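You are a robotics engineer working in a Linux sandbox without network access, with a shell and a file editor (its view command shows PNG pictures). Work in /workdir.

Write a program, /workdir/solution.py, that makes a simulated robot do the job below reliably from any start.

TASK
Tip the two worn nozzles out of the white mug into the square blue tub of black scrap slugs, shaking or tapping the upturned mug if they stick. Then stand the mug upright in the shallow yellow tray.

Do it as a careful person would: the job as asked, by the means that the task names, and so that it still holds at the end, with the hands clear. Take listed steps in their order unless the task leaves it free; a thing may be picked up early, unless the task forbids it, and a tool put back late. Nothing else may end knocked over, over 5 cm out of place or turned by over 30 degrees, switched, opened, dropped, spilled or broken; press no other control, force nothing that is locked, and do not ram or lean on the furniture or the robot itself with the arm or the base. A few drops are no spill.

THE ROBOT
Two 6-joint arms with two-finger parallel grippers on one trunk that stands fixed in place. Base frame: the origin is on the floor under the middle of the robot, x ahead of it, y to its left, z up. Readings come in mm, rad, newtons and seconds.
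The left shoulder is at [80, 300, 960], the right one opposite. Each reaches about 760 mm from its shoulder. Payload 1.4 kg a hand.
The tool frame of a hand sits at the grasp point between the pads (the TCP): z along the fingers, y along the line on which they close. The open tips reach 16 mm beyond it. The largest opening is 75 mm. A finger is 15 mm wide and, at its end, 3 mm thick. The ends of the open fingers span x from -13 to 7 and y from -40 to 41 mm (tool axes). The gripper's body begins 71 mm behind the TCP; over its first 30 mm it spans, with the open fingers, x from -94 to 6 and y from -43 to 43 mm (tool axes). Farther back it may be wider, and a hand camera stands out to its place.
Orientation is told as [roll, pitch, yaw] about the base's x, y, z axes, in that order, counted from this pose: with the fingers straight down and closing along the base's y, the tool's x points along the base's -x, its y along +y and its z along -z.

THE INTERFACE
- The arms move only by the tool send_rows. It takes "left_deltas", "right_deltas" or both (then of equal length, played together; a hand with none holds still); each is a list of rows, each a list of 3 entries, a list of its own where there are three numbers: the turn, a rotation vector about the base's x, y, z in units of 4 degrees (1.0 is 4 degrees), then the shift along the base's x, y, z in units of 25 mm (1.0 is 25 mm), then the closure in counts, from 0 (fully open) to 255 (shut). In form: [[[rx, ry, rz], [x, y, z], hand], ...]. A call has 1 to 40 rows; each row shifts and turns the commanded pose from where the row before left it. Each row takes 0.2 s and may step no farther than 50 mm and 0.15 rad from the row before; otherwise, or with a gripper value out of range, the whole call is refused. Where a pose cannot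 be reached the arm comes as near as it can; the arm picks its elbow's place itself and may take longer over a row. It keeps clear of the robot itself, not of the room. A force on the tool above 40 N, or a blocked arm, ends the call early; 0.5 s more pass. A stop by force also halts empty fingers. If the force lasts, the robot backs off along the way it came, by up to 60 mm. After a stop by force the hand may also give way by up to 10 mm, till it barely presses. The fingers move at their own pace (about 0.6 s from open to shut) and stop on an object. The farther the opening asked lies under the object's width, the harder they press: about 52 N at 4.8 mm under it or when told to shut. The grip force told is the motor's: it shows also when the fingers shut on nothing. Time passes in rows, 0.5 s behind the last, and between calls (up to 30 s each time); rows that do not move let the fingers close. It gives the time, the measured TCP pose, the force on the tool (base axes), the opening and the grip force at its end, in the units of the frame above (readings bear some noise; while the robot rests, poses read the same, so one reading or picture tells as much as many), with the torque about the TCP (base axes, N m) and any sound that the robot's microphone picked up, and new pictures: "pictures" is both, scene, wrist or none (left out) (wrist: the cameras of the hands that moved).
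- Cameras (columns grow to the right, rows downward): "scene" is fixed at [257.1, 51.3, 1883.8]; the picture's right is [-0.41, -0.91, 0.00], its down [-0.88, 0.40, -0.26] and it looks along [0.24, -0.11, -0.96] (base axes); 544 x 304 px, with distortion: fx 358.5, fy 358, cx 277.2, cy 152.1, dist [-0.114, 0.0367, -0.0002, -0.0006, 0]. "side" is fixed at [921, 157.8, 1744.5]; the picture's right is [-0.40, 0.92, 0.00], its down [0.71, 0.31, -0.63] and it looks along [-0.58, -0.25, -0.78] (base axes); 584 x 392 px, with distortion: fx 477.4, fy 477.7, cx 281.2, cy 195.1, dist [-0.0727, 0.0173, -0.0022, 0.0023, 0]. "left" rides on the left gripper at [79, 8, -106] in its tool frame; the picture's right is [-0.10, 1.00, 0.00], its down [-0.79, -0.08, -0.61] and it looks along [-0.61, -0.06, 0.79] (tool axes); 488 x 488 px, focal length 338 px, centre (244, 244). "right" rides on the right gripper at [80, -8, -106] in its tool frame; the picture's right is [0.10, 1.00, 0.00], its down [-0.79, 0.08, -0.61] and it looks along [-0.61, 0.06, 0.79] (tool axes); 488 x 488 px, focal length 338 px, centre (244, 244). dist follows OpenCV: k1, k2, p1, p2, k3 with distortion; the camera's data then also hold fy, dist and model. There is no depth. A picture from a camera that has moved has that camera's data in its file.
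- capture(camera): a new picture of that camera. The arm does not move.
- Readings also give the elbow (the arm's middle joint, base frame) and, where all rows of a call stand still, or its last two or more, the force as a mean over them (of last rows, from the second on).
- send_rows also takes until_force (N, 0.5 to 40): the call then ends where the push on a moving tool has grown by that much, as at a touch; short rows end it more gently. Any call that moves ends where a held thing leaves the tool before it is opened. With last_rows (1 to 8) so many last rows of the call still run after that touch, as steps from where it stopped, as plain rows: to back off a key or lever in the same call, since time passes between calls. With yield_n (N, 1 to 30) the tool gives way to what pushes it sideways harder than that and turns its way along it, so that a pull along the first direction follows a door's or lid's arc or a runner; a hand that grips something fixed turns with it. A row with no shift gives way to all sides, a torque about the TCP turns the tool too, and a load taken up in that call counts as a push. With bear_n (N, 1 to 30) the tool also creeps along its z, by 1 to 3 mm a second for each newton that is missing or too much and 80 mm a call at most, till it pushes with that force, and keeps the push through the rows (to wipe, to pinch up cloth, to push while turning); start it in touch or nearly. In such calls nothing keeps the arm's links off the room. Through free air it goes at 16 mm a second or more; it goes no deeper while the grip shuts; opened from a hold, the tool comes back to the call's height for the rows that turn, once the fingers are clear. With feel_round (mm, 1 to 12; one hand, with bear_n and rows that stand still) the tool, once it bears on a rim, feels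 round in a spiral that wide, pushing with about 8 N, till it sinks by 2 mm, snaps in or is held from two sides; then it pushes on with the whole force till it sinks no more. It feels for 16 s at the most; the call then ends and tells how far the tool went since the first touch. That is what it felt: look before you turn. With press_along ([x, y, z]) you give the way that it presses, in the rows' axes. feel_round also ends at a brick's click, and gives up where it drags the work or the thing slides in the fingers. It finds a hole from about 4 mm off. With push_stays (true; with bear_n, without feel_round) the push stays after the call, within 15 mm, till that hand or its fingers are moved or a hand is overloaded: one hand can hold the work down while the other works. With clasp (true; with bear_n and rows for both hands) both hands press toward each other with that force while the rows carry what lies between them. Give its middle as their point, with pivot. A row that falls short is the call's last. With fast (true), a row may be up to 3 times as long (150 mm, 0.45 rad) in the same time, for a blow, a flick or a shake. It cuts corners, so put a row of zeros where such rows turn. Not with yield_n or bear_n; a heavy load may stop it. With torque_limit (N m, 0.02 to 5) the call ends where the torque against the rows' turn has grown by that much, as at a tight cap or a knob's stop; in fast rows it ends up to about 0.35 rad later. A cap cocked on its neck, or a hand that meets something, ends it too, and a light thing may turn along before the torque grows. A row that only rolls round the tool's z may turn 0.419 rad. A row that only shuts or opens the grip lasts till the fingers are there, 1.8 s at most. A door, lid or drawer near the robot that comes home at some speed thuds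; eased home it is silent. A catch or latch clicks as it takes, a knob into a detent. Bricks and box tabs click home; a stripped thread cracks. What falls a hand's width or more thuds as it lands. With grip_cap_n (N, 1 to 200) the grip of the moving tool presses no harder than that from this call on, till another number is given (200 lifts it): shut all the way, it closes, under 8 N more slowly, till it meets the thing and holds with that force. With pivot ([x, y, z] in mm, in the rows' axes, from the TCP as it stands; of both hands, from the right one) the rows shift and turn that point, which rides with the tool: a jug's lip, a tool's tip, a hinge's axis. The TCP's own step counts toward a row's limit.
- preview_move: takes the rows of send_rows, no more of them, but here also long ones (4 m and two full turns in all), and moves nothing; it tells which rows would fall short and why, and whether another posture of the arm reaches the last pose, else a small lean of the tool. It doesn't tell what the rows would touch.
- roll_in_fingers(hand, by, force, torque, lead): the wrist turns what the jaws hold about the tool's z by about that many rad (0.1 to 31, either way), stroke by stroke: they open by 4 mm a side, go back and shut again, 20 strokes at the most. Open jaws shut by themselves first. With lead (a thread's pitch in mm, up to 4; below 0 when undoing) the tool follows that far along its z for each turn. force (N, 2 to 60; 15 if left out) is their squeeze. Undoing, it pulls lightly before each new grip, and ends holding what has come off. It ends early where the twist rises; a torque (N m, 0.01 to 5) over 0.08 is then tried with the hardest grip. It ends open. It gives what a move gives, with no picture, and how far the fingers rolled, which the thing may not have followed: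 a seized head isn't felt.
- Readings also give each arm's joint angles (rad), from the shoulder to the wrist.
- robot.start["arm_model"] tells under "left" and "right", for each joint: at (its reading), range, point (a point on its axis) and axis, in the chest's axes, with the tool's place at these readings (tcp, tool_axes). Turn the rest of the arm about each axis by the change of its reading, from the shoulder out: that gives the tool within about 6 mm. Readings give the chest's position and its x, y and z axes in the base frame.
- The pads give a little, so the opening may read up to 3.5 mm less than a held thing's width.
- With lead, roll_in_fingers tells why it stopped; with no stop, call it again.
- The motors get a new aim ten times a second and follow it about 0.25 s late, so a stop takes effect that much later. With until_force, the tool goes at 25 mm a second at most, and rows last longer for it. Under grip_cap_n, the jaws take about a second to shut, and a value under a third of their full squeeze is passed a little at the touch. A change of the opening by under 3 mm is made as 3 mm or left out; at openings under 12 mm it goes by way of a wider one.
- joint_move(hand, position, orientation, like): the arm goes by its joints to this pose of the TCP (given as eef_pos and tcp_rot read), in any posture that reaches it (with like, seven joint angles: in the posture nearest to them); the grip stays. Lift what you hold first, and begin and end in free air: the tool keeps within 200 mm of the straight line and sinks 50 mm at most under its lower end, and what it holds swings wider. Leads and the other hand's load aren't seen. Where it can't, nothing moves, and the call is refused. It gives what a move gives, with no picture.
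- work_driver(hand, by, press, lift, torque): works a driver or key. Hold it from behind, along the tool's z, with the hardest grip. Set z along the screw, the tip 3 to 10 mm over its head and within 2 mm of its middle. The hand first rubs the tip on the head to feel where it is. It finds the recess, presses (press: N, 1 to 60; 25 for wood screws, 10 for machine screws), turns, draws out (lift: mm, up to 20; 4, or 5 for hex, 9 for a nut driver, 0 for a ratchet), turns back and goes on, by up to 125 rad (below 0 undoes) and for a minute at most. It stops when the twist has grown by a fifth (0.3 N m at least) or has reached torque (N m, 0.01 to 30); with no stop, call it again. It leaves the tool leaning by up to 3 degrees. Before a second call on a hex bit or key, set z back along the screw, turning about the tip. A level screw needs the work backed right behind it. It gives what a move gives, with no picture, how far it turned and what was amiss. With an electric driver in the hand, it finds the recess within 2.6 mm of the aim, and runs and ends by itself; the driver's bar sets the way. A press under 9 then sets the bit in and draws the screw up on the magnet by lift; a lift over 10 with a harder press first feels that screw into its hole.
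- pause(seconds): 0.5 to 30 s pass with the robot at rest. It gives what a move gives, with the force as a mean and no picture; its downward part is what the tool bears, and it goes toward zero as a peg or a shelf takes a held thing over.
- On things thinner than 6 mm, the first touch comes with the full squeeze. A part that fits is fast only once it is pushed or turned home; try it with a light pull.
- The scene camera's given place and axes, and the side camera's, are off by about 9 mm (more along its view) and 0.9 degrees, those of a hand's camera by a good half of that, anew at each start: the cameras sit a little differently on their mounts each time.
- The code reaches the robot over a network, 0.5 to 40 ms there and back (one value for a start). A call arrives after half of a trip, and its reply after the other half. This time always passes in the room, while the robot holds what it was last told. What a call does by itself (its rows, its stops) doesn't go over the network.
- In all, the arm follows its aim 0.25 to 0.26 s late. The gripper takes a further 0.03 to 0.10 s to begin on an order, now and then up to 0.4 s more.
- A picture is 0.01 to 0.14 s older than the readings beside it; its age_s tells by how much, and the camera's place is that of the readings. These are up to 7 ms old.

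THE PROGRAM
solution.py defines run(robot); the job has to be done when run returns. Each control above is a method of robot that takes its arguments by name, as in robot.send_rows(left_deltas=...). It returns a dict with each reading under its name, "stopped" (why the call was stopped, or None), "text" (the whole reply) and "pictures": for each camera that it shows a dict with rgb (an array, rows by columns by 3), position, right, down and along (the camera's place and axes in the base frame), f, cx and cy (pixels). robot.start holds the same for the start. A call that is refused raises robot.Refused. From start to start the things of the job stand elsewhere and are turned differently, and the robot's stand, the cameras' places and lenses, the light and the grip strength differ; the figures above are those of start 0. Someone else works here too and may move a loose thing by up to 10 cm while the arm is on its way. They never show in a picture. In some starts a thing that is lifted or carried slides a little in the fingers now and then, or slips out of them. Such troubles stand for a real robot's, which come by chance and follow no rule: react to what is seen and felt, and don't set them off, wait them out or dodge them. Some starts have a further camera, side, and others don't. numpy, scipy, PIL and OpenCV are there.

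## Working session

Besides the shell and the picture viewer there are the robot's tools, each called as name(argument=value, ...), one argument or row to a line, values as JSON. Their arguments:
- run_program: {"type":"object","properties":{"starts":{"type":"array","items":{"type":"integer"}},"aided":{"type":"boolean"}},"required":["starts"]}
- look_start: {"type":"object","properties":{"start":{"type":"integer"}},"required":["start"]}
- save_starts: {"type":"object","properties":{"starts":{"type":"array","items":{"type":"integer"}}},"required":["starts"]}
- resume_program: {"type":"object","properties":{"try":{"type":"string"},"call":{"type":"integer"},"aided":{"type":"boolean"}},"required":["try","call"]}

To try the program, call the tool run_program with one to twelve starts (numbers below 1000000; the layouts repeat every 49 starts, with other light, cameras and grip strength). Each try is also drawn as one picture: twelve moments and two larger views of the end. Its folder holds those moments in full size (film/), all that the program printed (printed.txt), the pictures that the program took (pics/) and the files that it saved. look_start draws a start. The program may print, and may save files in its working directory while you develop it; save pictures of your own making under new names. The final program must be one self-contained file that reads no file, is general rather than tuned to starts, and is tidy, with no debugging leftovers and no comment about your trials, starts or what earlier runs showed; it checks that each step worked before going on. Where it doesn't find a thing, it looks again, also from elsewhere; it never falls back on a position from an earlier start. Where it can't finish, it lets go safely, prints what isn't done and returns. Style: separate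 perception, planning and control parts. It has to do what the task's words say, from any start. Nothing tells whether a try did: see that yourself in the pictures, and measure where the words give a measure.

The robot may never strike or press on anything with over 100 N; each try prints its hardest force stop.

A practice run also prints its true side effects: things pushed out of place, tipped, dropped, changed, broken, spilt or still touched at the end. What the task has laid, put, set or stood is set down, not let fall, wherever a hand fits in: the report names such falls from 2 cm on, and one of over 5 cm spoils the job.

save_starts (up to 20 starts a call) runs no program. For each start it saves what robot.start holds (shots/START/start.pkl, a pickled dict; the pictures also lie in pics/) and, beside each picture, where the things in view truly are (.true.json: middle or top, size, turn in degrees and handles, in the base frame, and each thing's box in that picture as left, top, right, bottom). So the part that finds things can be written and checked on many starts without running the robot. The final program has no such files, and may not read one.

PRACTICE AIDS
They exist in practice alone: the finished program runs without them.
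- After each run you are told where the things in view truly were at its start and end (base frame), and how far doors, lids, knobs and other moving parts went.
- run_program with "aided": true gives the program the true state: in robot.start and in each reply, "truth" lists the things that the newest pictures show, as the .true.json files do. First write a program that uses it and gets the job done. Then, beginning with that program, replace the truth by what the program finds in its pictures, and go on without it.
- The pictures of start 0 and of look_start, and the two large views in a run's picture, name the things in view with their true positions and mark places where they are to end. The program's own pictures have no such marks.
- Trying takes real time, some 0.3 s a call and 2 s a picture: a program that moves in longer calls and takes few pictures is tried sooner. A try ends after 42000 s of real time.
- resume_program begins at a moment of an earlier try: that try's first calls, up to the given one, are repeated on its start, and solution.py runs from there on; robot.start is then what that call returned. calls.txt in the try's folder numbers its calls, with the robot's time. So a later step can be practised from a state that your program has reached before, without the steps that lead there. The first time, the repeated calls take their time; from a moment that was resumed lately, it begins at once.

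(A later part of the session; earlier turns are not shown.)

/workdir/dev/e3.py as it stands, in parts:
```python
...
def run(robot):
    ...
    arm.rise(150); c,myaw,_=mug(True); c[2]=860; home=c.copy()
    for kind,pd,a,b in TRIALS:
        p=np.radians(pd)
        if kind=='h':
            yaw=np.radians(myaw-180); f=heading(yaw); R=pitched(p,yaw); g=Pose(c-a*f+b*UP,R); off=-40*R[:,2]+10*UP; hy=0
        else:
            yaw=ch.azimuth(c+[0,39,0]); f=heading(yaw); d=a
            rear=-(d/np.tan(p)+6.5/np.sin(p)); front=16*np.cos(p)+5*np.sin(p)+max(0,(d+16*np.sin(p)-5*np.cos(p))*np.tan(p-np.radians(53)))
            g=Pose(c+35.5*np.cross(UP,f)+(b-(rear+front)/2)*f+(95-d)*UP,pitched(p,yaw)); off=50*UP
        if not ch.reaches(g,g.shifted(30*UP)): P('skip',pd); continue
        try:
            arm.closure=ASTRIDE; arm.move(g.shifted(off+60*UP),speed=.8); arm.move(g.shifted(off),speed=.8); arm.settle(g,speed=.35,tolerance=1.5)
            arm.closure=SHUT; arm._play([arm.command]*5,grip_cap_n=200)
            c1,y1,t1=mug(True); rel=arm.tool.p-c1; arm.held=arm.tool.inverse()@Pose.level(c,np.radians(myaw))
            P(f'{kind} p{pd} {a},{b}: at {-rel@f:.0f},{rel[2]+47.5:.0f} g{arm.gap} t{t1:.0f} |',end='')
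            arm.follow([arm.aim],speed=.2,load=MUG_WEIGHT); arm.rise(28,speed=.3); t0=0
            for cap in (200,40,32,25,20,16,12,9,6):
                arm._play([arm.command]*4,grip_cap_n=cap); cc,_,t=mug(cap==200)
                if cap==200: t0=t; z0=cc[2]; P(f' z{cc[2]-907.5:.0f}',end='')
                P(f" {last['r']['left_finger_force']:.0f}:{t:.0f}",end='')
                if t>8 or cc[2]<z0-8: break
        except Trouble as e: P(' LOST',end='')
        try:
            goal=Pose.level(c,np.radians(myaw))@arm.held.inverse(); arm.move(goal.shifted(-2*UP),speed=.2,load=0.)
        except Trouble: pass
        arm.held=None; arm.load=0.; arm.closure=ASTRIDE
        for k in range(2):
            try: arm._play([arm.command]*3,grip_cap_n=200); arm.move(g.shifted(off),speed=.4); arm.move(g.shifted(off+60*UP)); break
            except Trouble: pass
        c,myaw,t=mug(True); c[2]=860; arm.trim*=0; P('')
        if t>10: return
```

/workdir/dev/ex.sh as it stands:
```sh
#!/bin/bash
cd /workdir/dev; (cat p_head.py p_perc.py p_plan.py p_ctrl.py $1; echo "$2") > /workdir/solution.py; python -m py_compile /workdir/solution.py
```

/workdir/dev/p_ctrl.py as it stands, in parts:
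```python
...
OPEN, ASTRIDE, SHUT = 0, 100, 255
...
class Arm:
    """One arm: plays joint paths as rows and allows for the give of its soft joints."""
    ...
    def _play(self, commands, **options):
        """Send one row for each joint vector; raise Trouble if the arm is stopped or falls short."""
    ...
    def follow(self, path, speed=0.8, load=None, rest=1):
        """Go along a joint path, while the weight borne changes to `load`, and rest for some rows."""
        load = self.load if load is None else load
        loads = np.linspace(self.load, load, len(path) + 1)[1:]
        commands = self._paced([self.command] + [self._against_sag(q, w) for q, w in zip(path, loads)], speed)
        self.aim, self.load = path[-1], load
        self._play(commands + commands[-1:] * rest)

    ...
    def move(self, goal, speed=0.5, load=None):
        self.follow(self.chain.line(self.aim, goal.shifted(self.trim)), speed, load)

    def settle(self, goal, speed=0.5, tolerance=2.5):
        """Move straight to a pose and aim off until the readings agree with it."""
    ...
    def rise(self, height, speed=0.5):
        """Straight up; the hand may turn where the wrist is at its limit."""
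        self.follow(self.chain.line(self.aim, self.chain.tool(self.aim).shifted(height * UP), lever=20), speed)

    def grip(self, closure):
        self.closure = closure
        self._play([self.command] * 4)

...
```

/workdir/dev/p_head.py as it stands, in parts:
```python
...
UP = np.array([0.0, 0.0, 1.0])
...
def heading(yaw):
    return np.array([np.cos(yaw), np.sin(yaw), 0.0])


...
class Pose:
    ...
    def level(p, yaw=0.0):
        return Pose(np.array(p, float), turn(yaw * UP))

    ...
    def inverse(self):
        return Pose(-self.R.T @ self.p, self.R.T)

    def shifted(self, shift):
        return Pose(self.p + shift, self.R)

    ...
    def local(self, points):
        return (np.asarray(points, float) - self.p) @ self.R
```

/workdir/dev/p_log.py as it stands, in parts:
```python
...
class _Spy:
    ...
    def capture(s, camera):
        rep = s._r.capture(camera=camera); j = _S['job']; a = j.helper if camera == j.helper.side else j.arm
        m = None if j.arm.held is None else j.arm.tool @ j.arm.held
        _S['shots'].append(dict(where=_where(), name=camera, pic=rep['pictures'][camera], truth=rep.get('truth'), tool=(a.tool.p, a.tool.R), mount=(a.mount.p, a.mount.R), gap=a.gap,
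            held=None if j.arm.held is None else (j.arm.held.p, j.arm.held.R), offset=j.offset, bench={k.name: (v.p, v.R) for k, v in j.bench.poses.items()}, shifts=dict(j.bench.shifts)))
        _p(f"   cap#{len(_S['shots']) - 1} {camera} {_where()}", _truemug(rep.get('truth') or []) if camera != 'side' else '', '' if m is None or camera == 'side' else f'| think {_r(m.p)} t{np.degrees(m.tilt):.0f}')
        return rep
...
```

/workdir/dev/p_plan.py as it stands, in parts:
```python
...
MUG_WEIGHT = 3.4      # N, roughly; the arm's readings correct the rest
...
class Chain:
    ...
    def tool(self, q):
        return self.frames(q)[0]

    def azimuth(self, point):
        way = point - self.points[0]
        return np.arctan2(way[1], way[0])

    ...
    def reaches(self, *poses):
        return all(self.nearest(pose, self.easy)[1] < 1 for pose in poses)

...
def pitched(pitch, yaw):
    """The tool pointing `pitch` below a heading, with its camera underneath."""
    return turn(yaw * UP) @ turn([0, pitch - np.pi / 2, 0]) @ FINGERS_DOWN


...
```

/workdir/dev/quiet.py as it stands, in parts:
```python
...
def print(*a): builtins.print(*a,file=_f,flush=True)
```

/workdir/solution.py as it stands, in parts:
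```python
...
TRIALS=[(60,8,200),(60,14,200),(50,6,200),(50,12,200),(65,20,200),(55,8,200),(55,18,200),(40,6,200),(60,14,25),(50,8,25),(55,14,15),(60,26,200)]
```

run_program(
  starts=[1],
  aided=true,
)

```text
start 1: the program ran to its end; ended at 556 s after 390 calls; force stops 0; side effects: none; picture: runs/017_start1/film.png
truly, at the start (base frame, mm): mug middle [502.0, 204.0, 907.0], turned 180.0 degrees; slug tub middle [466.0, -114.0, 895.0], turned -56.0 degrees; flush nozzle middle [535.0, 204.0, 877.0], turned -90.0 degrees; flush nozzle middle [505.0, 204.0, 877.0], turned -90.0 degrees; count tray top [520.0, 69.0, 864.0], turned -90.0 degrees; cross slug middle [439.0, -149.0, 871.0], turned -143.0 degrees; round slug middle [475.0, -157.0, 871.0], turned -121.0 degrees; spline slug middle [424.0, -118.0, 885.0], turned 4.0 degrees; square slug middle [461.0, -120.0, 871.0], turned 107.0 degrees; oval slug middle [496.0, -128.0, 871.0], turned -150.0 degrees; hexagon slug middle [431.0, -85.0, 871.0], turned 118.0 degrees; round slug middle [466.0, -84.0, 871.0], turned 49.0 degrees; star slug middle [499.0, -91.0, 871.0], turned 121.0 degrees; counting tray middle [520.0, 69.0, 875.0], turned -90.0 degrees; wire cutter three length handwheel middle [327.0, 40.0, 787.0], turned to 0.0 degrees (shut 0.0, open 360.0); shop rag middle [650.0, -410.0, 687.0], its own corners [[563.0, -331.0, 686.0], [562.0, -491.0, 686.0], [739.0, -499.0, 686.0], [738.0, -322.0, 686.0]], 99% lying open
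truly, at the end (base frame, mm): mug middle [481.0, 197.0, 907.0], turned -151.0 degrees; slug tub middle [466.0, -114.0, 895.0], turned -56.0 degrees; flush nozzle middle [486.0, 221.0, 877.0], turned -82.0 degrees; count tray top [520.0, 69.0, 864.0], turned -90.0 degrees; cross slug middle [439.0, -149.0, 871.0], turned -143.0 degrees; round slug middle [475.0, -157.0, 871.0], turned -121.0 degrees; spline slug middle [424.0, -118.0, 885.0], turned 4.0 degrees; square slug middle [461.0, -120.0, 871.0], turned 107.0 degrees; oval slug middle [496.0, -128.0, 871.0], turned -150.0 degrees; hexagon slug middle [431.0, -85.0, 871.0], turned 118.0 degrees; round slug middle [466.0, -84.0, 871.0], turned 49.0 degrees; star slug middle [499.0, -91.0, 871.0], turned 121.0 degrees; counting tray middle [520.0, 69.0, 875.0], turned -90.0 degrees; shop rag middle [650.0, -410.0, 687.0], its own corners [[563.0, -331.0, 686.0], [562.0, -491.0, 686.0], [739.0, -499.0, 686.0], [738.0, -322.0, 686.0]], 99% lying open; wire cutter three length handwheel middle [327.0, 40.0, 787.0], turned to 0.0 degrees (shut 0.0, open 360.0); wire cutter three toggle clamp middle [766.0, -90.0, 1092.0], turned to -0.0 degrees (shut 0.0, open 72.0)
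truly, parts that move: wire cutter three length handwheel turns from 0 (shut) to 360 (open) degrees: 0 at the start, 0 to 0 on the way, 0 at the end; wire cutter three toggle clamp turns from 0 (shut) to 72 (open) degrees: -0 at the start, -0 to -0 on the way, -0 at the end
```

```bash
cd /workdir/runs; cat 017_start1/dbg.txt
```

```text
h p30 65,78: at 64,79 g13.8 t1 | z22 58:1 35:1 35:1 24:21
h p30 60,81: at 63,80 g13.8 t3 | z24 58:3 35:16
h p15 61,80: at 60,80 g20.6 t0 | z20 58:32
h p45 60,80: at 60,80 g16.4 t0 | z16 58:2 35:18
h p60 62,78: at 63,79 g14.6 t0 | z16 58:5 35:7 35:7 22:15
h p30 69,70: at 69,70 g13.6 t1 | z22 59:1 35:1 35:1 24:1 24:1 18:1 12:1 12:1 5:24
h p45 68,72: at 68,72 g13.6 t2 | z18 58:1 35:1 35:1 24:1 24:1 18:1 11:15
h p60 69,68: at 69,67 g13.6 t1 | z16 58:1 36:10
h p30 72,57: at 72,57 g13.6 t1 | z24 58:1 36:16
h p45 72,57: at 72,57 g13.6 t1 | z20 58:1 35:1 36:1 24:3 23:3 18:12
h p60 71,55: at 72,54 g13.6 t1 | z18 58:1 35:4 35:4 24:6 24:7 18:12
h p15 72,62: at 70,62 g13.4 t1 | z22 58:0 35:1 36:1 24:1 24:1 18:1 12:1 12:1 6:19
h p30 64,57: at 63,58 g12.4 t1 | z22 58:1 36:1 36:1 24:1 24:1 18:1 12:1 12:1 6:16
h p30 78,60: at 77,59 g13.8 t1 | z24 58:1 35:1 35:1 23:1 23:1 17:2 12:15
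h p45 62,66: at 63,66 g13.4 t0 | z18 58:1 36:16
w p40 6,0: at -1,88 g8.6 t1 | z18 58:2 35:2 35:2 22:3 22:3 17:2 12:3 12:3 9:6
w p55 8,0: at 2,86 g6.4 t1 | z18 58:2 35:2 36:2 23:2 24:2 18:1 12:1 12:1 7:1
w p65 14,0: at 4,82 g6.4 t2 | z26 58:3 35:2 35:2 24:2 24:2 18:2 13:2 12:2 8:0
w p40 13,0: at -5,80 g11.2 t2 | z16 58:3 36:3 35:3 24:3 23:3 17:4 12:4 12:4 5:8
```

```bash
cd /workdir/dev; cat > e4.py <<'EOF'
import builtins
_f=open('dbg.txt','w')
def P(*a,**k): builtins.print(*a,file=_f,flush=True,**k)
def run(robot):
    arm=Arm(robot,'left'); ch=arm.chain; last={}
    class Spy:
        start=robot.start; Refused=robot.Refused
        def send_rows(s,**k): last['r']=robot.send_rows(**k); return last['r']
    arm.robot=Spy()
    def mug(pic=False):
        m=[t for t in (robot.capture(camera='left' if pic is True else pic) if pic else last['r']).get('truth',[]) if t['name']=='mug']
        if not m: return mug('side' if pic is True else True) if pic!='side' else mug('scene')
        m=m[0]; return np.array(m['centre']),m['yaw'],m['tilt']
    def body(m): return m[0]-19*heading(np.radians(m[1]))
    arm.rise(150); c=body(mug('side')); c[2]=860; home=c.copy()
    for pd,d,cap in TRIALS:
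        p=np.radians(pd); yaw=ch.azimuth(c+[0,39,0]); f=heading(yaw); n=np.cross(UP,f)
        rear=-(d/np.tan(p)+6.5/np.sin(p)); front=16*np.cos(p)+5*np.sin(p)+max(0,(d+16*np.sin(p)-5*np.cos(p))*np.tan(p-np.radians(53)))
        g=Pose(c+35.5*n-(rear+front)/2*f+(95-d)*UP,pitched(p,yaw))
        if not ch.reaches(g,g.shifted(50*UP)): P('skip',pd); continue
        try:
            arm.closure=ASTRIDE; arm.move(g.shifted(55*UP),speed=.8); arm.settle(g,speed=.35,tolerance=2)
            arm.closure=SHUT; arm._play([arm.command]*5,grip_cap_n=200)
            if cap<200: arm._play([arm.command]*3,grip_cap_n=cap)
            m=mug(True); arm.held=arm.tool.inverse()@Pose.level(c); h0=arm.tool.local(m[0])
            P(f"p{pd} d{47.5-(arm.tool.p-m[0])[2]:.0f} F{last['r']['left_finger_force']:.0f} g{arm.gap}",end='')
            def note(tag):
                m=mug(); P(f' |{tag} {arm.gap} {np.linalg.norm(arm.tool.local(m[0])-h0):.0f}mm t{m[2]:.0f}',end='')
            arm.follow([arm.aim],speed=.2,load=MUG_WEIGHT); note('B'); arm.rise(100,speed=.4); note('L')
            q0=arm.aim
            for tag,dq in (('swing',[25,0,0,0,0,0]),('roll',[0,0,0,0,0,-70]),('both',[0,0,0,-45,0,-75])):
                arm.follow([q0+np.radians(dq)],speed=.5); arm.follow([q0],speed=.5); note(tag)
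            goal=Pose.level(home)@arm.held.inverse()
            arm.move(goal.shifted(15*UP)); arm.move(goal.shifted(-3*UP),speed=.2,load=0.)
        except Trouble as e: P(' LOST',arm.gap,str(e)[26:45],end='')
        arm.held=None; arm.load=0.; arm.grip(ASTRIDE)
        m=mug(True); c=body(m); c[2]=860; arm.rise(60,speed=.4); arm.trim*=0; P('')
        if m[2]>10: return
EOF
./ex.sh e4.py "TRIALS=[(60,8,200),(60,14,200),(50,6,200),(50,12,200),(65,20,200),(55,8,200),(55,18,200),(40,6,200),(60,14,25),(50,8,25),(55,14,15),(60,26,200)]"
```

```text
(no output)
```

run_program(
  starts=[1,10,0],
  aided=true,
)

```text
start 1: the program ran to its end; ended at 588 s after 223 calls; force stops 0; side effects: none; picture: runs/018_start1/film.png
truly, at the start (base frame, mm): mug middle [502.0, 204.0, 907.0], turned 180.0 degrees; slug tub middle [466.0, -114.0, 895.0], turned -56.0 degrees; flush nozzle middle [535.0, 204.0, 877.0], turned -90.0 degrees; flush nozzle middle [505.0, 204.0, 877.0], turned -90.0 degrees; count tray top [520.0, 69.0, 864.0], turned -90.0 degrees; cross slug middle [439.0, -149.0, 871.0], turned -143.0 degrees; round slug middle [475.0, -157.0, 871.0], turned -121.0 degrees; spline slug middle [424.0, -118.0, 885.0], turned 4.0 degrees; square slug middle [461.0, -120.0, 871.0], turned 107.0 degrees; oval slug middle [496.0, -128.0, 871.0], turned -150.0 degrees; hexagon slug middle [431.0, -85.0, 871.0], turned 118.0 degrees; round slug middle [466.0, -84.0, 871.0], turned 49.0 degrees; star slug middle [499.0, -91.0, 871.0], turned 121.0 degrees; counting tray middle [520.0, 69.0, 875.0], turned -90.0 degrees; wire cutter three length handwheel middle [327.0, 40.0, 787.0], turned to 0.0 degrees (shut 0.0, open 360.0); shop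 rag middle [650.0, -410.0, 687.0], its own corners [[563.0, -331.0, 686.0], [562.0, -491.0, 686.0], [739.0, -499.0, 686.0], [738.0, -322.0, 686.0]], 99% lying open
truly, at the end (base frame, mm): mug middle [510.0, 188.0, 907.0], turned -132.0 degrees; slug tub middle [466.0, -114.0, 895.0], turned -56.0 degrees; flush nozzle middle [508.0, 187.0, 877.0], turned 81.0 degrees; count tray top [520.0, 69.0, 864.0], turned -90.0 degrees; cross slug middle [439.0, -149.0, 871.0], turned -143.0 degrees; round slug middle [475.0, -157.0, 871.0], turned -121.0 degrees; spline slug middle [424.0, -118.0, 885.0], turned 4.0 degrees; square slug middle [461.0, -120.0, 871.0], turned 107.0 degrees; oval slug middle [496.0, -128.0, 871.0], turned -150.0 degrees; counting tray middle [520.0, 69.0, 875.0], turned -90.0 degrees; hexagon slug middle [431.0, -85.0, 871.0], turned 118.0 degrees; round slug middle [466.0, -84.0, 871.0], turned 49.0 degrees; star slug middle [499.0, -91.0, 871.0], turned 121.0 degrees; wire cutter three length handwheel middle [327.0, 40.0, 787.0], turned to 0.0 degrees (shut 0.0, open 360.0); shop rag middle [650.0, -410.0, 687.0], its own corners [[563.0, -331.0, 686.0], [562.0, -491.0, 686.0], [739.0, -499.0, 686.0], [738.0, -322.0, 686.0]], 99% lying open; wire cutter three toggle clamp middle [766.0, -90.0, 1092.0], turned to -0.0 degrees (shut 0.0, open 72.0)
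truly, parts that move: wire cutter three length handwheel turns from 0 (shut) to 360 (open) degrees: 0 at the start, 0 to 0 on the way, 0 at the end; wire cutter three upper arm slides from -40 (shut) to 40 (open) mm: -0 at the start, -0 to -0 on the way, -0 at the end; wire cutter three toggle clamp turns from 0 (shut) to 72 (open) degrees: -0 at the start, -0 to -0 on the way, -0 at the end

start 10: the program ran to its end; ended at 22 s after 13 calls; force stops 0; side effects: mug tipped; nozzle on the floor; picture: runs/018_start10/film.png
truly, at the start (base frame, mm): mug middle [452.0, 340.0, 907.0], turned 180.0 degrees; slug tub middle [486.0, 24.0, 895.0], turned -36.0 degrees; flush nozzle middle [485.0, 340.0, 877.0], turned -90.0 degrees; flush nozzle middle [455.0, 340.0, 877.0], turned -90.0 degrees; count tray top [470.0, 205.0, 864.0], turned -90.0 degrees; shop rag middle [600.0, -360.0, 687.0], its own corners [[513.0, -281.0, 686.0], [512.0, -441.0, 686.0], [689.0, -449.0, 686.0], [688.0, -272.0, 686.0]], 99% lying open; cross slug middle [472.0, -19.0, 871.0], turned -123.0 degrees; round slug middle [509.0, -13.0, 871.0], turned -101.0 degrees; spline slug middle [448.0, 6.0, 885.0], turned 24.0 degrees; square slug middle [483.0, 17.0, 871.0], turned 127.0 degrees; hexagon slug middle [443.0, 39.0, 871.0], turned 138.0 degrees; oval slug middle [519.0, 21.0, 871.0], turned -130.0 degrees; round slug middle [476.0, 52.0, 871.0], turned 69.0 degrees; star slug middle [509.0, 57.0, 871.0], turned 141.0 degrees; wire cutter three length handwheel middle [277.0, 90.0, 787.0], turned to 0.0 degrees (shut 0.0, open 360.0); wire cutter three wire speed switch middle [503.0, 793.0, 599.0], turned to 60.0 degrees (shut 0.0, open 60.0)
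truly, at the end (base frame, mm): mug middle [406.0, 396.0, 890.0], turned -133.0 degrees; slug tub middle [486.0, 24.0, 895.0], turned -36.0 degrees; count tray top [469.0, 193.0, 864.0], turned -92.0 degrees; counting tray middle [469.0, 193.0, 875.0], turned -92.0 degrees; shop rag middle [600.0, -360.0, 687.0], its own corners [[513.0, -281.0, 686.0], [512.0, -441.0, 686.0], [689.0, -449.0, 686.0], [688.0, -272.0, 686.0]], 99% lying open; cross slug middle [473.0, -19.0, 871.0], turned -123.0 degrees; round slug middle [509.0, -13.0, 871.0], turned -101.0 degrees; spline slug middle [448.0, 6.0, 885.0], turned 25.0 degrees; star slug middle [508.0, 57.0, 871.0], turned 141.0 degrees; round slug middle [476.0, 52.0, 871.0], turned 69.0 degrees; square slug middle [483.0, 17.0, 871.0], turned 127.0 degrees; hexagon slug middle [443.0, 39.0, 871.0], turned 138.0 degrees; oval slug middle [519.0, 21.0, 871.0], turned -129.0 degrees; wire cutter three toggle clamp middle [716.0, -40.0, 1092.0], turned to -0.0 degrees (shut 0.0, open 72.0); wire cutter three length handwheel middle [277.0, 90.0, 787.0], turned to 0.0 degrees (shut 0.0, open 360.0); wire cutter three clamp arm middle [788.0, -40.0, 1077.0], turned to 1.0 degrees (shut 0.0, open 72.0)
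truly, parts that move: wire cutter three length handwheel turns from 0 (shut) to 360 (open) degrees: 0 at the start, 0 to 0 on the way, 0 at the end; wire cutter three wire speed switch turns from 0 (shut) to 60 (open) degrees: 60 at the start, 60 to 60 on the way, 60 at the end; wire cutter three toggle clamp turns from 0 (shut) to 72 (open) degrees: -0 at the start, -0 to -0 on the way, -0 at the end; wire cutter three clamp arm turns from 0 (shut) to 72 (open) degrees: 1 at the start, 1 to 1 on the way, 1 at the end

start 0: the program ran to its end; ended at 87 s after 44 calls; force stops 0; side effects: mug tipped; mug was dropped, not set down; picture: runs/018_start0/film.png
truly, at the start (base frame, mm): mug middle [502.0, 170.0, 907.0], turned 180.0 degrees; slug tub middle [558.0, -151.0, 895.0], turned 79.0 degrees; flush nozzle middle [535.0, 170.0, 877.0], turned -90.0 degrees; flush nozzle middle [505.0, 170.0, 877.0], turned -90.0 degrees; count tray top [531.0, 41.0, 864.0], turned -91.0 degrees; round slug middle [537.0, -173.0, 871.0], turned -176.0 degrees; hexagon slug middle [563.0, -196.0, 871.0], turned -106.0 degrees; star slug middle [518.0, -145.0, 871.0], turned -104.0 degrees; square slug middle [566.0, -151.0, 871.0], turned -117.0 degrees; spline slug middle [591.0, -178.0, 885.0], turned 140.0 degrees; clover slug middle [593.0, -178.0, 871.0], turned 147.0 degrees; oval slug middle [546.0, -120.0, 871.0], turned -14.0 degrees; wire cutter three length handwheel middle [327.0, 90.0, 787.0], turned to 0.0 degrees (shut 0.0, open 360.0); cross slug middle [602.0, -145.0, 871.0], turned -8.0 degrees; round slug middle [581.0, -114.0, 871.0], turned 14.0 degrees; counting tray middle [531.0, 41.0, 875.0], turned -91.0 degrees
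truly, at the end (base frame, mm): mug middle [593.0, 293.0, 891.0], turned -17.0 degrees; slug tub middle [558.0, -151.0, 895.0], turned 79.0 degrees; flush nozzle middle [577.0, 273.0, 875.0], turned -157.0 degrees; count tray top [531.0, 41.0, 864.0], turned -91.0 degrees; round slug middle [537.0, -173.0, 871.0], turned -176.0 degrees; hexagon slug middle [563.0, -196.0, 871.0], turned -106.0 degrees; star slug middle [518.0, -145.0, 871.0], turned -104.0 degrees; square slug middle [566.0, -151.0, 871.0], turned -117.0 degrees; spline slug middle [591.0, -178.0, 885.0], turned 140.0 degrees; clover slug middle [593.0, -178.0, 871.0], turned 147.0 degrees; oval slug middle [546.0, -120.0, 871.0], turned -14.0 degrees; cross slug middle [602.0, -145.0, 871.0], turned -8.0 degrees; round slug middle [581.0, -114.0, 871.0], turned 14.0 degrees; counting tray middle [531.0, 41.0, 875.0], turned -91.0 degrees; shop rag middle [650.0, -360.0, 687.0], its own corners [[563.0, -281.0, 686.0], [562.0, -441.0, 686.0], [739.0, -449.0, 686.0], [738.0, -272.0, 686.0]], 99% lying open; wire cutter three toggle clamp middle [766.0, -40.0, 1092.0], turned to -0.0 degrees (shut 0.0, open 72.0)
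truly, parts that move: wire cutter three length handwheel turns from 0 (shut) to 360 (open) degrees: 0 at the start, 0 to 0 on the way, 0 at the end; wire cutter three upper arm slides from -40 (shut) to 40 (open) mm: -0 at the start, -0 to -0 on the way, -0 at the end; wire cutter three toggle clamp turns from 0 (shut) to 72 (open) degrees: -0 at the start, -0 to -0 on the way, -0 at the end
```

```bash
cd /workdir/runs; for d in 018*; do echo $d; cat $d/dbg.txt; done
```

```text
018_start0
p60 d10 F52 g6.4 |B 6.4 2mm t2 LOST 0.0 stopped in row 6 (l
p60 d10 F52 g6.7 |B 6.4 1mm t2 |L 5.8 5mm t3 |swing 5.8 10mm t1 |roll 5.5 13mm t2 |both 5.5 16mm t2
p50 d6 F52 g6.4 |B 6.4 1mm t1 LOST 0.0 stopped in row 10 (
018_start1
p60 d10 F58 g6.8 |B 6.8 1mm t2 |L 6.8 1mm t2 |swing 6.8 2mm t2 |roll 6.8 2mm t2 |both 6.8 2mm t2
p60 d15 F58 g6.6 |B 6.6 1mm t3 |L 6.6 1mm t3 |swing 6.6 2mm t3 |roll 6.6 1mm t3 |both 6.6 1mm t3
p50 d7 F58 g6.6 |B 6.6 1mm t1 |L 6.6 1mm t1 |swing 6.6 3mm t1 |roll 6.6 2mm t2 |both 6.4 2mm t2
p50 d13 F58 g6.8 |B 6.8 1mm t3 |L 6.8 2mm t3 |swing 6.8 2mm t3 |roll 6.8 1mm t3 |both 6.8 1mm t3
p65 d22 F58 g7.0 |B 6.8 1mm t4 |L 6.8 0mm t4 |swing 6.8 2mm t4 |roll 6.8 2mm t4 |both 6.8 1mm t4
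p55 d11 F58 g7.0 |B 7.0 2mm t1 |L 7.0 1mm t2 |swing 7.0 2mm t2 |roll 7.0 1mm t2 |both 7.0 2mm t2
p55 d21 F58 g8.0 |B 8.0 1mm t3 |L 8.0 1mm t3 |swing 8.0 2mm t3 |roll 8.0 1mm t3 |both 8.0 1mm t3
p40 d7 F58 g8.8 |B 8.8 1mm t1 |L 8.8 2mm t2 |swing 8.8 1mm t1 |roll 8.8 1mm t1 |both 8.8 1mm t2
p60 d17 F24 g7.0 |B 7.0 1mm t3 |L 7.0 2mm t3 |swing 7.0 2mm t3 |roll 7.0 2mm t3 |both 7.0 1mm t3
p50 d8 F24 g6.8 |B 6.8 2mm t2 |L 6.8 2mm t1 |swing 6.8 2mm t1 |roll 6.8 1mm t2 |both 6.8 2mm t3
p55 d17 F18 g7.0 |B 7.0 1mm t3 |L 7.0 1mm t3 |swing 7.0 1mm t2 |roll 7.0 1mm t2 |both 7.0 1mm t3
p60 d27 F58 g7.6 |B 7.6 1mm t3 |L 7.6 1mm t3 |swing 7.6 1mm t3 |roll 7.6 2mm t3 |both 7.6 1mm t3
018_start10
p60 d8 F60 g6.1 |B 6.1 2mm t0 |L 6.1 4mm t2 LOST 0.0 stopped in row 7 (l
```

```bash
cd /workdir/dev; python - <<'EOF'
s=open('e4.py').read()
s=s.replace("arm.rise(100,speed=.4)","arm.rise(32,speed=.3)")
s=s.replace("(('swing',[25,0,0,0,0,0]),('roll',[0,0,0,0,0,-70]),('both',[0,0,0,-45,0,-75]))","(('s',[-12,0,0,0,0,0]),('s',[-12,0,0,0,0,0]),('s',[-12,0,0,0,0,0]),('s',[-12,0,0,0,0,0]))")
s=s.replace("g.shifted(55*UP)","g.shifted((d+42)*UP)").replace("arm.rise(60,speed=.4)","arm.rise(d+45,speed=.4)").replace("g.shifted(50*UP)","g.shifted((d+45)*UP)")
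s=s.replace("P(f' |{tag} {arm.gap} {np.linalg.norm(arm.tool.local(m[0])-h0):.0f}mm t{m[2]:.0f}',end='')","P(f' |{arm.gap} {np.linalg.norm(arm.tool.local(m[0])-h0):.0f}/{m[2]:.0f}',end='')")
open('e5.py','w').write(s)
EOF
./ex.sh e5.py "TRIALS=[(60,26,200),(60,26,20),(50,24,200),(50,24,20),(68,30,200),(68,30,20),(60,26,200),(60,26,20),(60,34,200),(60,34,20)]"
```

```text
(no output)
```

run_program(
  starts=[10,0,3],
  aided=true,
)

```text
start 10: the program ran to its end; ended at 33 s after 19 calls; force stops 0; side effects: mug tipped; picture: runs/019_start10/film.png
truly, at the start (base frame, mm): mug middle [452.0, 340.0, 907.0], turned 180.0 degrees; slug tub middle [486.0, 24.0, 895.0], turned -36.0 degrees; flush nozzle middle [485.0, 340.0, 877.0], turned -90.0 degrees; flush nozzle middle [455.0, 340.0, 877.0], turned -90.0 degrees; count tray top [470.0, 205.0, 864.0], turned -90.0 degrees; shop rag middle [600.0, -360.0, 687.0], its own corners [[513.0, -281.0, 686.0], [512.0, -441.0, 686.0], [689.0, -449.0, 686.0], [688.0, -272.0, 686.0]], 99% lying open; cross slug middle [472.0, -19.0, 871.0], turned -123.0 degrees; round slug middle [509.0, -13.0, 871.0], turned -101.0 degrees; spline slug middle [448.0, 6.0, 885.0], turned 24.0 degrees; square slug middle [483.0, 17.0, 871.0], turned 127.0 degrees; hexagon slug middle [443.0, 39.0, 871.0], turned 138.0 degrees; oval slug middle [519.0, 21.0, 871.0], turned -130.0 degrees; round slug middle [476.0, 52.0, 871.0], turned 69.0 degrees; star slug middle [509.0, 57.0, 871.0], turned 141.0 degrees; wire cutter three length handwheel middle [277.0, 90.0, 787.0], turned to 0.0 degrees (shut 0.0, open 360.0); wire cutter three wire speed switch middle [503.0, 793.0, 599.0], turned to 60.0 degrees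 (shut 0.0, open 60.0)
truly, at the end (base frame, mm): mug middle [559.0, 437.0, 734.0], turned -91.0 degrees; slug tub middle [486.0, 24.0, 895.0], turned -36.0 degrees; flush nozzle middle [653.0, 462.0, 695.0], turned -162.0 degrees; count tray top [470.0, 205.0, 864.0], turned -90.0 degrees; counting tray middle [470.0, 205.0, 875.0], turned -90.0 degrees; shop rag middle [600.0, -360.0, 687.0], its own corners [[513.0, -281.0, 686.0], [512.0, -441.0, 686.0], [689.0, -449.0, 686.0], [688.0, -272.0, 686.0]], 99% lying open; cross slug middle [473.0, -19.0, 871.0], turned -123.0 degrees; round slug middle [509.0, -13.0, 871.0], turned -101.0 degrees; spline slug middle [448.0, 6.0, 885.0], turned 24.0 degrees; square slug middle [483.0, 17.0, 871.0], turned 127.0 degrees; hexagon slug middle [443.0, 39.0, 871.0], turned 138.0 degrees; oval slug middle [519.0, 21.0, 871.0], turned -130.0 degrees; round slug middle [476.0, 52.0, 871.0], turned 69.0 degrees; star slug middle [509.0, 57.0, 871.0], turned 141.0 degrees; wire cutter three length handwheel middle [277.0, 90.0, 787.0], turned to 0.0 degrees (shut 0.0, open 360.0)
truly, parts that move: wire cutter three length handwheel turns from 0 (shut) to 360 (open) degrees: 0 at the start, 0 to 0 on the way, 0 at the end; wire cutter three wire speed switch turns from 0 (shut) to 60 (open) degrees: 60 at the start, 60 to 60 on the way, 60 at the end

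start 0: the program ran to its end; ended at 287 s after 162 calls; force stops 0; side effects: none; picture: runs/019_start0/film.png
truly, at the start (base frame, mm): mug middle [502.0, 170.0, 907.0], turned 180.0 degrees; slug tub middle [558.0, -151.0, 895.0], turned 79.0 degrees; flush nozzle middle [535.0, 170.0, 877.0], turned -90.0 degrees; flush nozzle middle [505.0, 170.0, 877.0], turned -90.0 degrees; count tray top [531.0, 41.0, 864.0], turned -91.0 degrees; round slug middle [537.0, -173.0, 871.0], turned -176.0 degrees; hexagon slug middle [563.0, -196.0, 871.0], turned -106.0 degrees; star slug middle [518.0, -145.0, 871.0], turned -104.0 degrees; square slug middle [566.0, -151.0, 871.0], turned -117.0 degrees; spline slug middle [591.0, -178.0, 885.0], turned 140.0 degrees; clover slug middle [593.0, -178.0, 871.0], turned 147.0 degrees; oval slug middle [546.0, -120.0, 871.0], turned -14.0 degrees; wire cutter three length handwheel middle [327.0, 90.0, 787.0], turned to 0.0 degrees (shut 0.0, open 360.0); cross slug middle [602.0, -145.0, 871.0], turned -8.0 degrees; round slug middle [581.0, -114.0, 871.0], turned 14.0 degrees; counting tray middle [531.0, 41.0, 875.0], turned -91.0 degrees
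truly, at the end (base frame, mm): mug middle [537.0, 152.0, 907.0], turned -88.0 degrees; slug tub middle [558.0, -151.0, 895.0], turned 79.0 degrees; flush nozzle middle [531.0, 187.0, 877.0], turned 15.0 degrees; flush nozzle middle [534.0, 155.0, 877.0], turned 32.0 degrees; count tray top [531.0, 40.0, 864.0], turned -91.0 degrees; round slug middle [537.0, -173.0, 871.0], turned -176.0 degrees; hexagon slug middle [563.0, -196.0, 871.0], turned -106.0 degrees; star slug middle [518.0, -145.0, 871.0], turned -104.0 degrees; counting tray middle [531.0, 40.0, 875.0], turned -91.0 degrees; square slug middle [566.0, -151.0, 871.0], turned -117.0 degrees; spline slug middle [591.0, -178.0, 885.0], turned 140.0 degrees; clover slug middle [593.0, -178.0, 871.0], turned 147.0 degrees; oval slug middle [546.0, -120.0, 871.0], turned -14.0 degrees; cross slug middle [602.0, -145.0, 871.0], turned -8.0 degrees; round slug middle [581.0, -114.0, 871.0], turned 14.0 degrees; wire cutter three length handwheel middle [327.0, 90.0, 787.0], turned to 0.0 degrees (shut 0.0, open 360.0)
truly, parts that move: wire cutter three length handwheel turns from 0 (shut) to 360 (open) degrees: 0 at the start, 0 to 0 on the way, 0 at the end

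start 3: the program ran to its end; ended at 382 s after 210 calls; force stops 0; side effects: none; picture: runs/019_start3/film.png
truly, at the start (base frame, mm): mug middle [502.0, 255.0, 907.0], turned 180.0 degrees; slug tub middle [490.0, -174.0, 895.0], turned 76.0 degrees; flush nozzle middle [535.0, 255.0, 877.0], turned -90.0 degrees; flush nozzle middle [505.0, 255.0, 877.0], turned -90.0 degrees; count tray top [520.0, 120.0, 864.0], turned -90.0 degrees; round slug middle [468.0, -194.0, 871.0], turned -179.0 degrees; star slug middle [451.0, -166.0, 871.0], turned -107.0 degrees; hexagon slug middle [492.0, -220.0, 871.0], turned -109.0 degrees; square slug middle [498.0, -174.0, 871.0], turned -121.0 degrees; oval slug middle [480.0, -142.0, 871.0], turned -17.0 degrees; spline slug middle [521.0, -203.0, 885.0], turned 137.0 degrees; cross slug middle [535.0, -170.0, 871.0], turned -11.0 degrees; round slug middle [515.0, -138.0, 871.0], turned 11.0 degrees; wire cutter three length handwheel middle [327.0, 40.0, 787.0], turned to 0.0 degrees (shut 0.0, open 360.0); counting tray middle [520.0, 120.0, 875.0], turned -90.0 degrees; shop rag middle [650.0, -410.0, 687.0], its own corners [[563.0, -331.0, 686.0], [562.0, -491.0, 686.0], [739.0, -499.0, 686.0], [738.0, -322.0, 686.0]], 99% lying open
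truly, at the end (base frame, mm): mug middle [529.0, 241.0, 907.0], turned -82.0 degrees; slug tub middle [490.0, -174.0, 895.0], turned 76.0 degrees; flush nozzle middle [517.0, 271.0, 877.0], turned 50.0 degrees; flush nozzle middle [543.0, 251.0, 877.0], turned 6.0 degrees; count tray top [520.0, 120.0, 864.0], turned -90.0 degrees; round slug middle [468.0, -194.0, 871.0], turned -179.0 degrees; star slug middle [451.0, -166.0, 871.0], turned -107.0 degrees; hexagon slug middle [492.0, -220.0, 871.0], turned -109.0 degrees; counting tray middle [520.0, 120.0, 875.0], turned -90.0 degrees; square slug middle [498.0, -174.0, 871.0], turned -121.0 degrees; oval slug middle [480.0, -142.0, 871.0], turned -17.0 degrees; spline slug middle [521.0, -203.0, 885.0], turned 137.0 degrees; cross slug middle [535.0, -170.0, 871.0], turned -11.0 degrees; round slug middle [515.0, -138.0, 871.0], turned 11.0 degrees; wire cutter three length handwheel middle [327.0, 40.0, 787.0], turned to 0.0 degrees (shut 0.0, open 360.0); shop rag middle [650.0, -410.0, 687.0], its own corners [[563.0, -331.0, 686.0], [562.0, -491.0, 686.0], [739.0, -499.0, 686.0], [738.0, -322.0, 686.0]], 99% lying open
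truly, parts that move: wire cutter three length handwheel turns from 0 (shut) to 360 (open) degrees: 0 at the start, 0 to 0 on the way, 0 at the end
```

```bash
cd /workdir/runs; for d in 019*; do echo $d; cat $d/dbg.txt; done
```

```text
019_start0
p60 d30 F52 g8.7 |8.7 1/4 |8.7 2/4 |5.5 30/1 |5.5 29/1 |5.5 30/2 |5.5 29/2
p60 d29 F21 g7.2 |7.2 1/4 |7.2 2/4 |7.2 1/4 |7.2 2/4 |7.2 2/4 |7.2 2/4
p50 d26 F52 g9.3 |8.7 2/4 |8.7 3/3 |8.4 5/6 |8.4 5/6 |8.4 5/6 |8.4 5/6
p50 d26 F22 g10.1 |10.1 1/3 |7.2 9/9 |3.8 36/1 |3.5 37/1 |3.5 37/1 |3.5 36/0
skip 68
skip 68
p60 d24 F51 g7.5 |7.5 1/3 |7.5 1/3 |7.5 3/3 |7.5 3/3 |7.5 3/3 |7.2 3/4
p60 d30 F22 g8.4 |8.7 1/4 |7.5 7/5 LOST 3.5 stopped in row 5 (l
p60 d37 F53 g9.0 |9.0 1/5 |9.0 1/5 |8.1 5/5 |7.5 8/6 |6.7 14/6 |6.7 13/7
p60 d36 F22 g8.4 |8.4 1/4 |8.4 1/4 |7.0 10/7 |7.0 11/7 |6.7 15/5 |6.7 15/5
019_start10
p60 d25 F60 g7.5 |7.5 1/0 |7.5 2/1 |4.8 29/5 |4.1 53/31 |3.7 61/38 LOST 0.0 stopped in row 5 (l
019_start3
p60 d31 F54 g8.1 |8.1 1/3 |8.1 2/3 |7.3 4/4 |6.5 11/6 |6.0 18/5 |5.7 24/6
p60 d26 F22 g8.3 |8.3 1/4 |8.3 1/4 |8.3 1/4 |8.3 1/3 |8.3 1/4 |7.3 8/4
p50 d26 F55 g10.9 |10.7 2/2 |9.1 6/6 |8.3 10/11 |8.3 11/11 |8.3 10/11 |8.1 11/11
p50 d24 F23 g9.4 |8.8 2/5 |7.8 7/6 |7.8 6/6 |7.8 6/6 |7.8 6/6 |7.8 6/6
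p68 d30 F55 g8.3 |8.3 1/4 |5.7 28/1 |4.9 41/0 |4.9 42/1 |4.7 42/0 |4.2 43/1
p68 d32 F22 g7.5 |7.5 2/4 |7.5 1/4 |7.5 3/4 |7.5 3/4 |7.3 6/4 |7.3 5/4
p60 d29 F56 g7.8 |7.8 1/3 |7.8 1/3 |7.8 3/3 |7.3 3/4 |7.0 7/6 |6.5 12/7
p60 d30 F23 g8.8 |8.8 1/4 |8.8 2/4 |8.3 6/4 |8.3 5/4 |8.3 5/4 |8.3 5/4
p60 d40 F55 g10.4 |10.4 1/4 |10.4 2/4 |10.4 2/4 |10.4 1/4 |9.9 4/5 |9.9 4/5
p60 d39 F23 g10.7 |10.7 1/4 |10.7 2/4 |10.7 4/4 |9.9 7/4 |9.9 7/4 |9.9 7/4
```

```bash
cd /workdir/dev; python - <<'EOF'
s=open('e3.py').read()
s=s.replace("arm.rise(28,speed=.3); t0=0","""arm.rise(28,speed=.3); t0=0
            q0=arm.aim; cc,_,t=mug(); h0=arm.tool.local(cc); P(f' L{t:.0f}',end='')
            for k in range(4):
                arm.follow([q0+np.radians([-9,0,0,0,0,0])*(1 if c[1]<300 else .5)],speed=.5); arm.follow([q0],speed=.5); cc,_,t=mug(); P(f' {np.linalg.norm(arm.tool.local(cc)-h0):.0f}/{t:.0f}',end='')
            P(' |',end=''); t0=t""")
s=s.replace("for cap in (200,40,32,25,20,16,12,9,6):","for cap in (200,32,25,16,12,6):").replace("if cap==200: t0=t; z0","if cap==200: z0").replace("if t>8 or","if abs(t-t0)>7 or").replace("mug(cap==200)","mug()").replace("off=50*UP","off=(d+42)*UP")
s=s.replace("goal=Pose.level(c,np.radians(myaw))@","goal=Pose.level(home,np.radians(180) if kind=='h' else np.radians(myaw))@")
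open('e6.py','w').write(s)
EOF
./ex.sh e6.py "TRIALS=[('h',30,69,70),('h',15,70,62),('h',30,63,58),('h',45,68,72),('h',30,65,77),('h',30,77,59),('h',20,66,66),('h',30,69,70),('h',30,66,64),('h',20,70,70),('w',55,8,0),('w',60,24,0)]"
```

```text
(no output)
```

run_program(
  starts=[10,0,3],
  aided=true,
)

```text
start 10: the program ran to its end; ended at 454 s after 300 calls; force stops 0; side effects: none; picture: runs/020_start10/film.png
truly, at the start (base frame, mm): mug middle [452.0, 340.0, 907.0], turned 180.0 degrees; slug tub middle [486.0, 24.0, 895.0], turned -36.0 degrees; flush nozzle middle [485.0, 340.0, 877.0], turned -90.0 degrees; flush nozzle middle [455.0, 340.0, 877.0], turned -90.0 degrees; count tray top [470.0, 205.0, 864.0], turned -90.0 degrees; shop rag middle [600.0, -360.0, 687.0], its own corners [[513.0, -281.0, 686.0], [512.0, -441.0, 686.0], [689.0, -449.0, 686.0], [688.0, -272.0, 686.0]], 99% lying open; cross slug middle [472.0, -19.0, 871.0], turned -123.0 degrees; round slug middle [509.0, -13.0, 871.0], turned -101.0 degrees; spline slug middle [448.0, 6.0, 885.0], turned 24.0 degrees; square slug middle [483.0, 17.0, 871.0], turned 127.0 degrees; hexagon slug middle [443.0, 39.0, 871.0], turned 138.0 degrees; oval slug middle [519.0, 21.0, 871.0], turned -130.0 degrees; round slug middle [476.0, 52.0, 871.0], turned 69.0 degrees; star slug middle [509.0, 57.0, 871.0], turned 141.0 degrees; wire cutter three length handwheel middle [277.0, 90.0, 787.0], turned to 0.0 degrees (shut 0.0, open 360.0); wire cutter three wire speed switch middle [503.0, 793.0, 599.0], turned to 60.0 degrees (shut 0.0, open 60.0)
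truly, at the end (base frame, mm): mug middle [455.0, 341.0, 907.0], turned -167.0 degrees; slug tub middle [486.0, 24.0, 895.0], turned -36.0 degrees; flush nozzle middle [475.0, 358.0, 877.0], turned -37.0 degrees; flush nozzle middle [487.0, 332.0, 877.0], turned -13.0 degrees; count tray top [470.0, 205.0, 864.0], turned -90.0 degrees; counting tray middle [470.0, 205.0, 875.0], turned -90.0 degrees; shop rag middle [600.0, -360.0, 687.0], its own corners [[513.0, -281.0, 686.0], [512.0, -441.0, 686.0], [689.0, -449.0, 686.0], [688.0, -272.0, 686.0]], 99% lying open; cross slug middle [473.0, -19.0, 871.0], turned -123.0 degrees; round slug middle [509.0, -13.0, 871.0], turned -101.0 degrees; spline slug middle [448.0, 6.0, 885.0], turned 24.0 degrees; square slug middle [483.0, 17.0, 871.0], turned 127.0 degrees; hexagon slug middle [443.0, 39.0, 871.0], turned 138.0 degrees; oval slug middle [519.0, 21.0, 871.0], turned -130.0 degrees; round slug middle [476.0, 52.0, 871.0], turned 69.0 degrees; star slug middle [509.0, 57.0, 871.0], turned 141.0 degrees; wire cutter three length handwheel middle [277.0, 90.0, 787.0], turned to 0.0 degrees (shut 0.0, open 360.0)
truly, parts that move: wire cutter three length handwheel turns from 0 (shut) to 360 (open) degrees: 0 at the start, 0 to 0 on the way, 0 at the end; wire cutter three wire speed switch turns from 0 (shut) to 60 (open) degrees: 60 at the start, 60 to 60 on the way, 60 at the end

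start 0: the program ran to its end; ended at 500 s after 308 calls; force stops 0; side effects: none; picture: runs/020_start0/film.png
truly, at the start (base frame, mm): mug middle [502.0, 170.0, 907.0], turned 180.0 degrees; slug tub middle [558.0, -151.0, 895.0], turned 79.0 degrees; flush nozzle middle [535.0, 170.0, 877.0], turned -90.0 degrees; flush nozzle middle [505.0, 170.0, 877.0], turned -90.0 degrees; count tray top [531.0, 41.0, 864.0], turned -91.0 degrees; round slug middle [537.0, -173.0, 871.0], turned -176.0 degrees; hexagon slug middle [563.0, -196.0, 871.0], turned -106.0 degrees; star slug middle [518.0, -145.0, 871.0], turned -104.0 degrees; square slug middle [566.0, -151.0, 871.0], turned -117.0 degrees; spline slug middle [591.0, -178.0, 885.0], turned 140.0 degrees; clover slug middle [593.0, -178.0, 871.0], turned 147.0 degrees; oval slug middle [546.0, -120.0, 871.0], turned -14.0 degrees; wire cutter three length handwheel middle [327.0, 90.0, 787.0], turned to 0.0 degrees (shut 0.0, open 360.0); cross slug middle [602.0, -145.0, 871.0], turned -8.0 degrees; round slug middle [581.0, -114.0, 871.0], turned 14.0 degrees; counting tray middle [531.0, 41.0, 875.0], turned -91.0 degrees
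truly, at the end (base frame, mm): mug middle [501.0, 169.0, 907.0], turned -167.0 degrees; slug tub middle [558.0, -151.0, 895.0], turned 79.0 degrees; flush nozzle middle [535.0, 183.0, 877.0], turned -78.0 degrees; flush nozzle middle [506.0, 184.0, 877.0], turned -89.0 degrees; count tray top [531.0, 41.0, 864.0], turned -91.0 degrees; round slug middle [537.0, -173.0, 871.0], turned -176.0 degrees; hexagon slug middle [563.0, -196.0, 871.0], turned -106.0 degrees; star slug middle [518.0, -145.0, 871.0], turned -104.0 degrees; square slug middle [566.0, -151.0, 871.0], turned -117.0 degrees; spline slug middle [591.0, -178.0, 885.0], turned 140.0 degrees; clover slug middle [593.0, -178.0, 871.0], turned 147.0 degrees; oval slug middle [546.0, -120.0, 871.0], turned -14.0 degrees; counting tray middle [531.0, 41.0, 875.0], turned -91.0 degrees; cross slug middle [602.0, -145.0, 871.0], turned -8.0 degrees; round slug middle [581.0, -114.0, 871.0], turned 14.0 degrees; shop rag middle [650.0, -360.0, 687.0], its own corners [[563.0, -281.0, 686.0], [562.0, -441.0, 686.0], [739.0, -449.0, 686.0], [738.0, -272.0, 686.0]], 99% lying open
truly, parts that move: wire cutter three length handwheel turns from 0 (shut) to 360 (open) degrees: 0 at the start, 0 to 0 on the way, 0 at the end

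start 3: the program ran to its end; ended at 28 s after 17 calls; force stops 0; side effects: mug tipped; picture: runs/020_start3/film.png
truly, at the start (base frame, mm): mug middle [502.0, 255.0, 907.0], turned 180.0 degrees; slug tub middle [490.0, -174.0, 895.0], turned 76.0 degrees; flush nozzle middle [535.0, 255.0, 877.0], turned -90.0 degrees; flush nozzle middle [505.0, 255.0, 877.0], turned -90.0 degrees; count tray top [520.0, 120.0, 864.0], turned -90.0 degrees; round slug middle [468.0, -194.0, 871.0], turned -179.0 degrees; star slug middle [451.0, -166.0, 871.0], turned -107.0 degrees; hexagon slug middle [492.0, -220.0, 871.0], turned -109.0 degrees; square slug middle [498.0, -174.0, 871.0], turned -121.0 degrees; oval slug middle [480.0, -142.0, 871.0], turned -17.0 degrees; spline slug middle [521.0, -203.0, 885.0], turned 137.0 degrees; cross slug middle [535.0, -170.0, 871.0], turned -11.0 degrees; round slug middle [515.0, -138.0, 871.0], turned 11.0 degrees; wire cutter three length handwheel middle [327.0, 40.0, 787.0], turned to 0.0 degrees (shut 0.0, open 360.0); counting tray middle [520.0, 120.0, 875.0], turned -90.0 degrees; shop rag middle [650.0, -410.0, 687.0], its own corners [[563.0, -331.0, 686.0], [562.0, -491.0, 686.0], [739.0, -499.0, 686.0], [738.0, -322.0, 686.0]], 99% lying open
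truly, at the end (base frame, mm): mug middle [456.0, 258.0, 905.0], turned 157.0 degrees; slug tub middle [490.0, -174.0, 895.0], turned 76.0 degrees; count tray top [520.0, 120.0, 864.0], turned -90.0 degrees; round slug middle [468.0, -194.0, 871.0], turned -179.0 degrees; star slug middle [451.0, -166.0, 871.0], turned -107.0 degrees; hexagon slug middle [492.0, -220.0, 871.0], turned -109.0 degrees; counting tray middle [520.0, 120.0, 875.0], turned -90.0 degrees; square slug middle [498.0, -174.0, 871.0], turned -121.0 degrees; oval slug middle [480.0, -142.0, 871.0], turned -17.0 degrees; spline slug middle [521.0, -203.0, 885.0], turned 137.0 degrees; cross slug middle [535.0, -170.0, 871.0], turned -11.0 degrees; round slug middle [515.0, -138.0, 871.0], turned 11.0 degrees; wire cutter three length handwheel middle [327.0, 40.0, 787.0], turned to 0.0 degrees (shut 0.0, open 360.0); shop rag middle [650.0, -410.0, 687.0], its own corners [[563.0, -331.0, 686.0], [562.0, -491.0, 686.0], [739.0, -499.0, 686.0], [738.0, -322.0, 686.0]], 99% lying open
truly, parts that move: wire cutter three length handwheel turns from 0 (shut) to 360 (open) degrees: 0 at the start, 0 to 0 on the way, 0 at the end
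```

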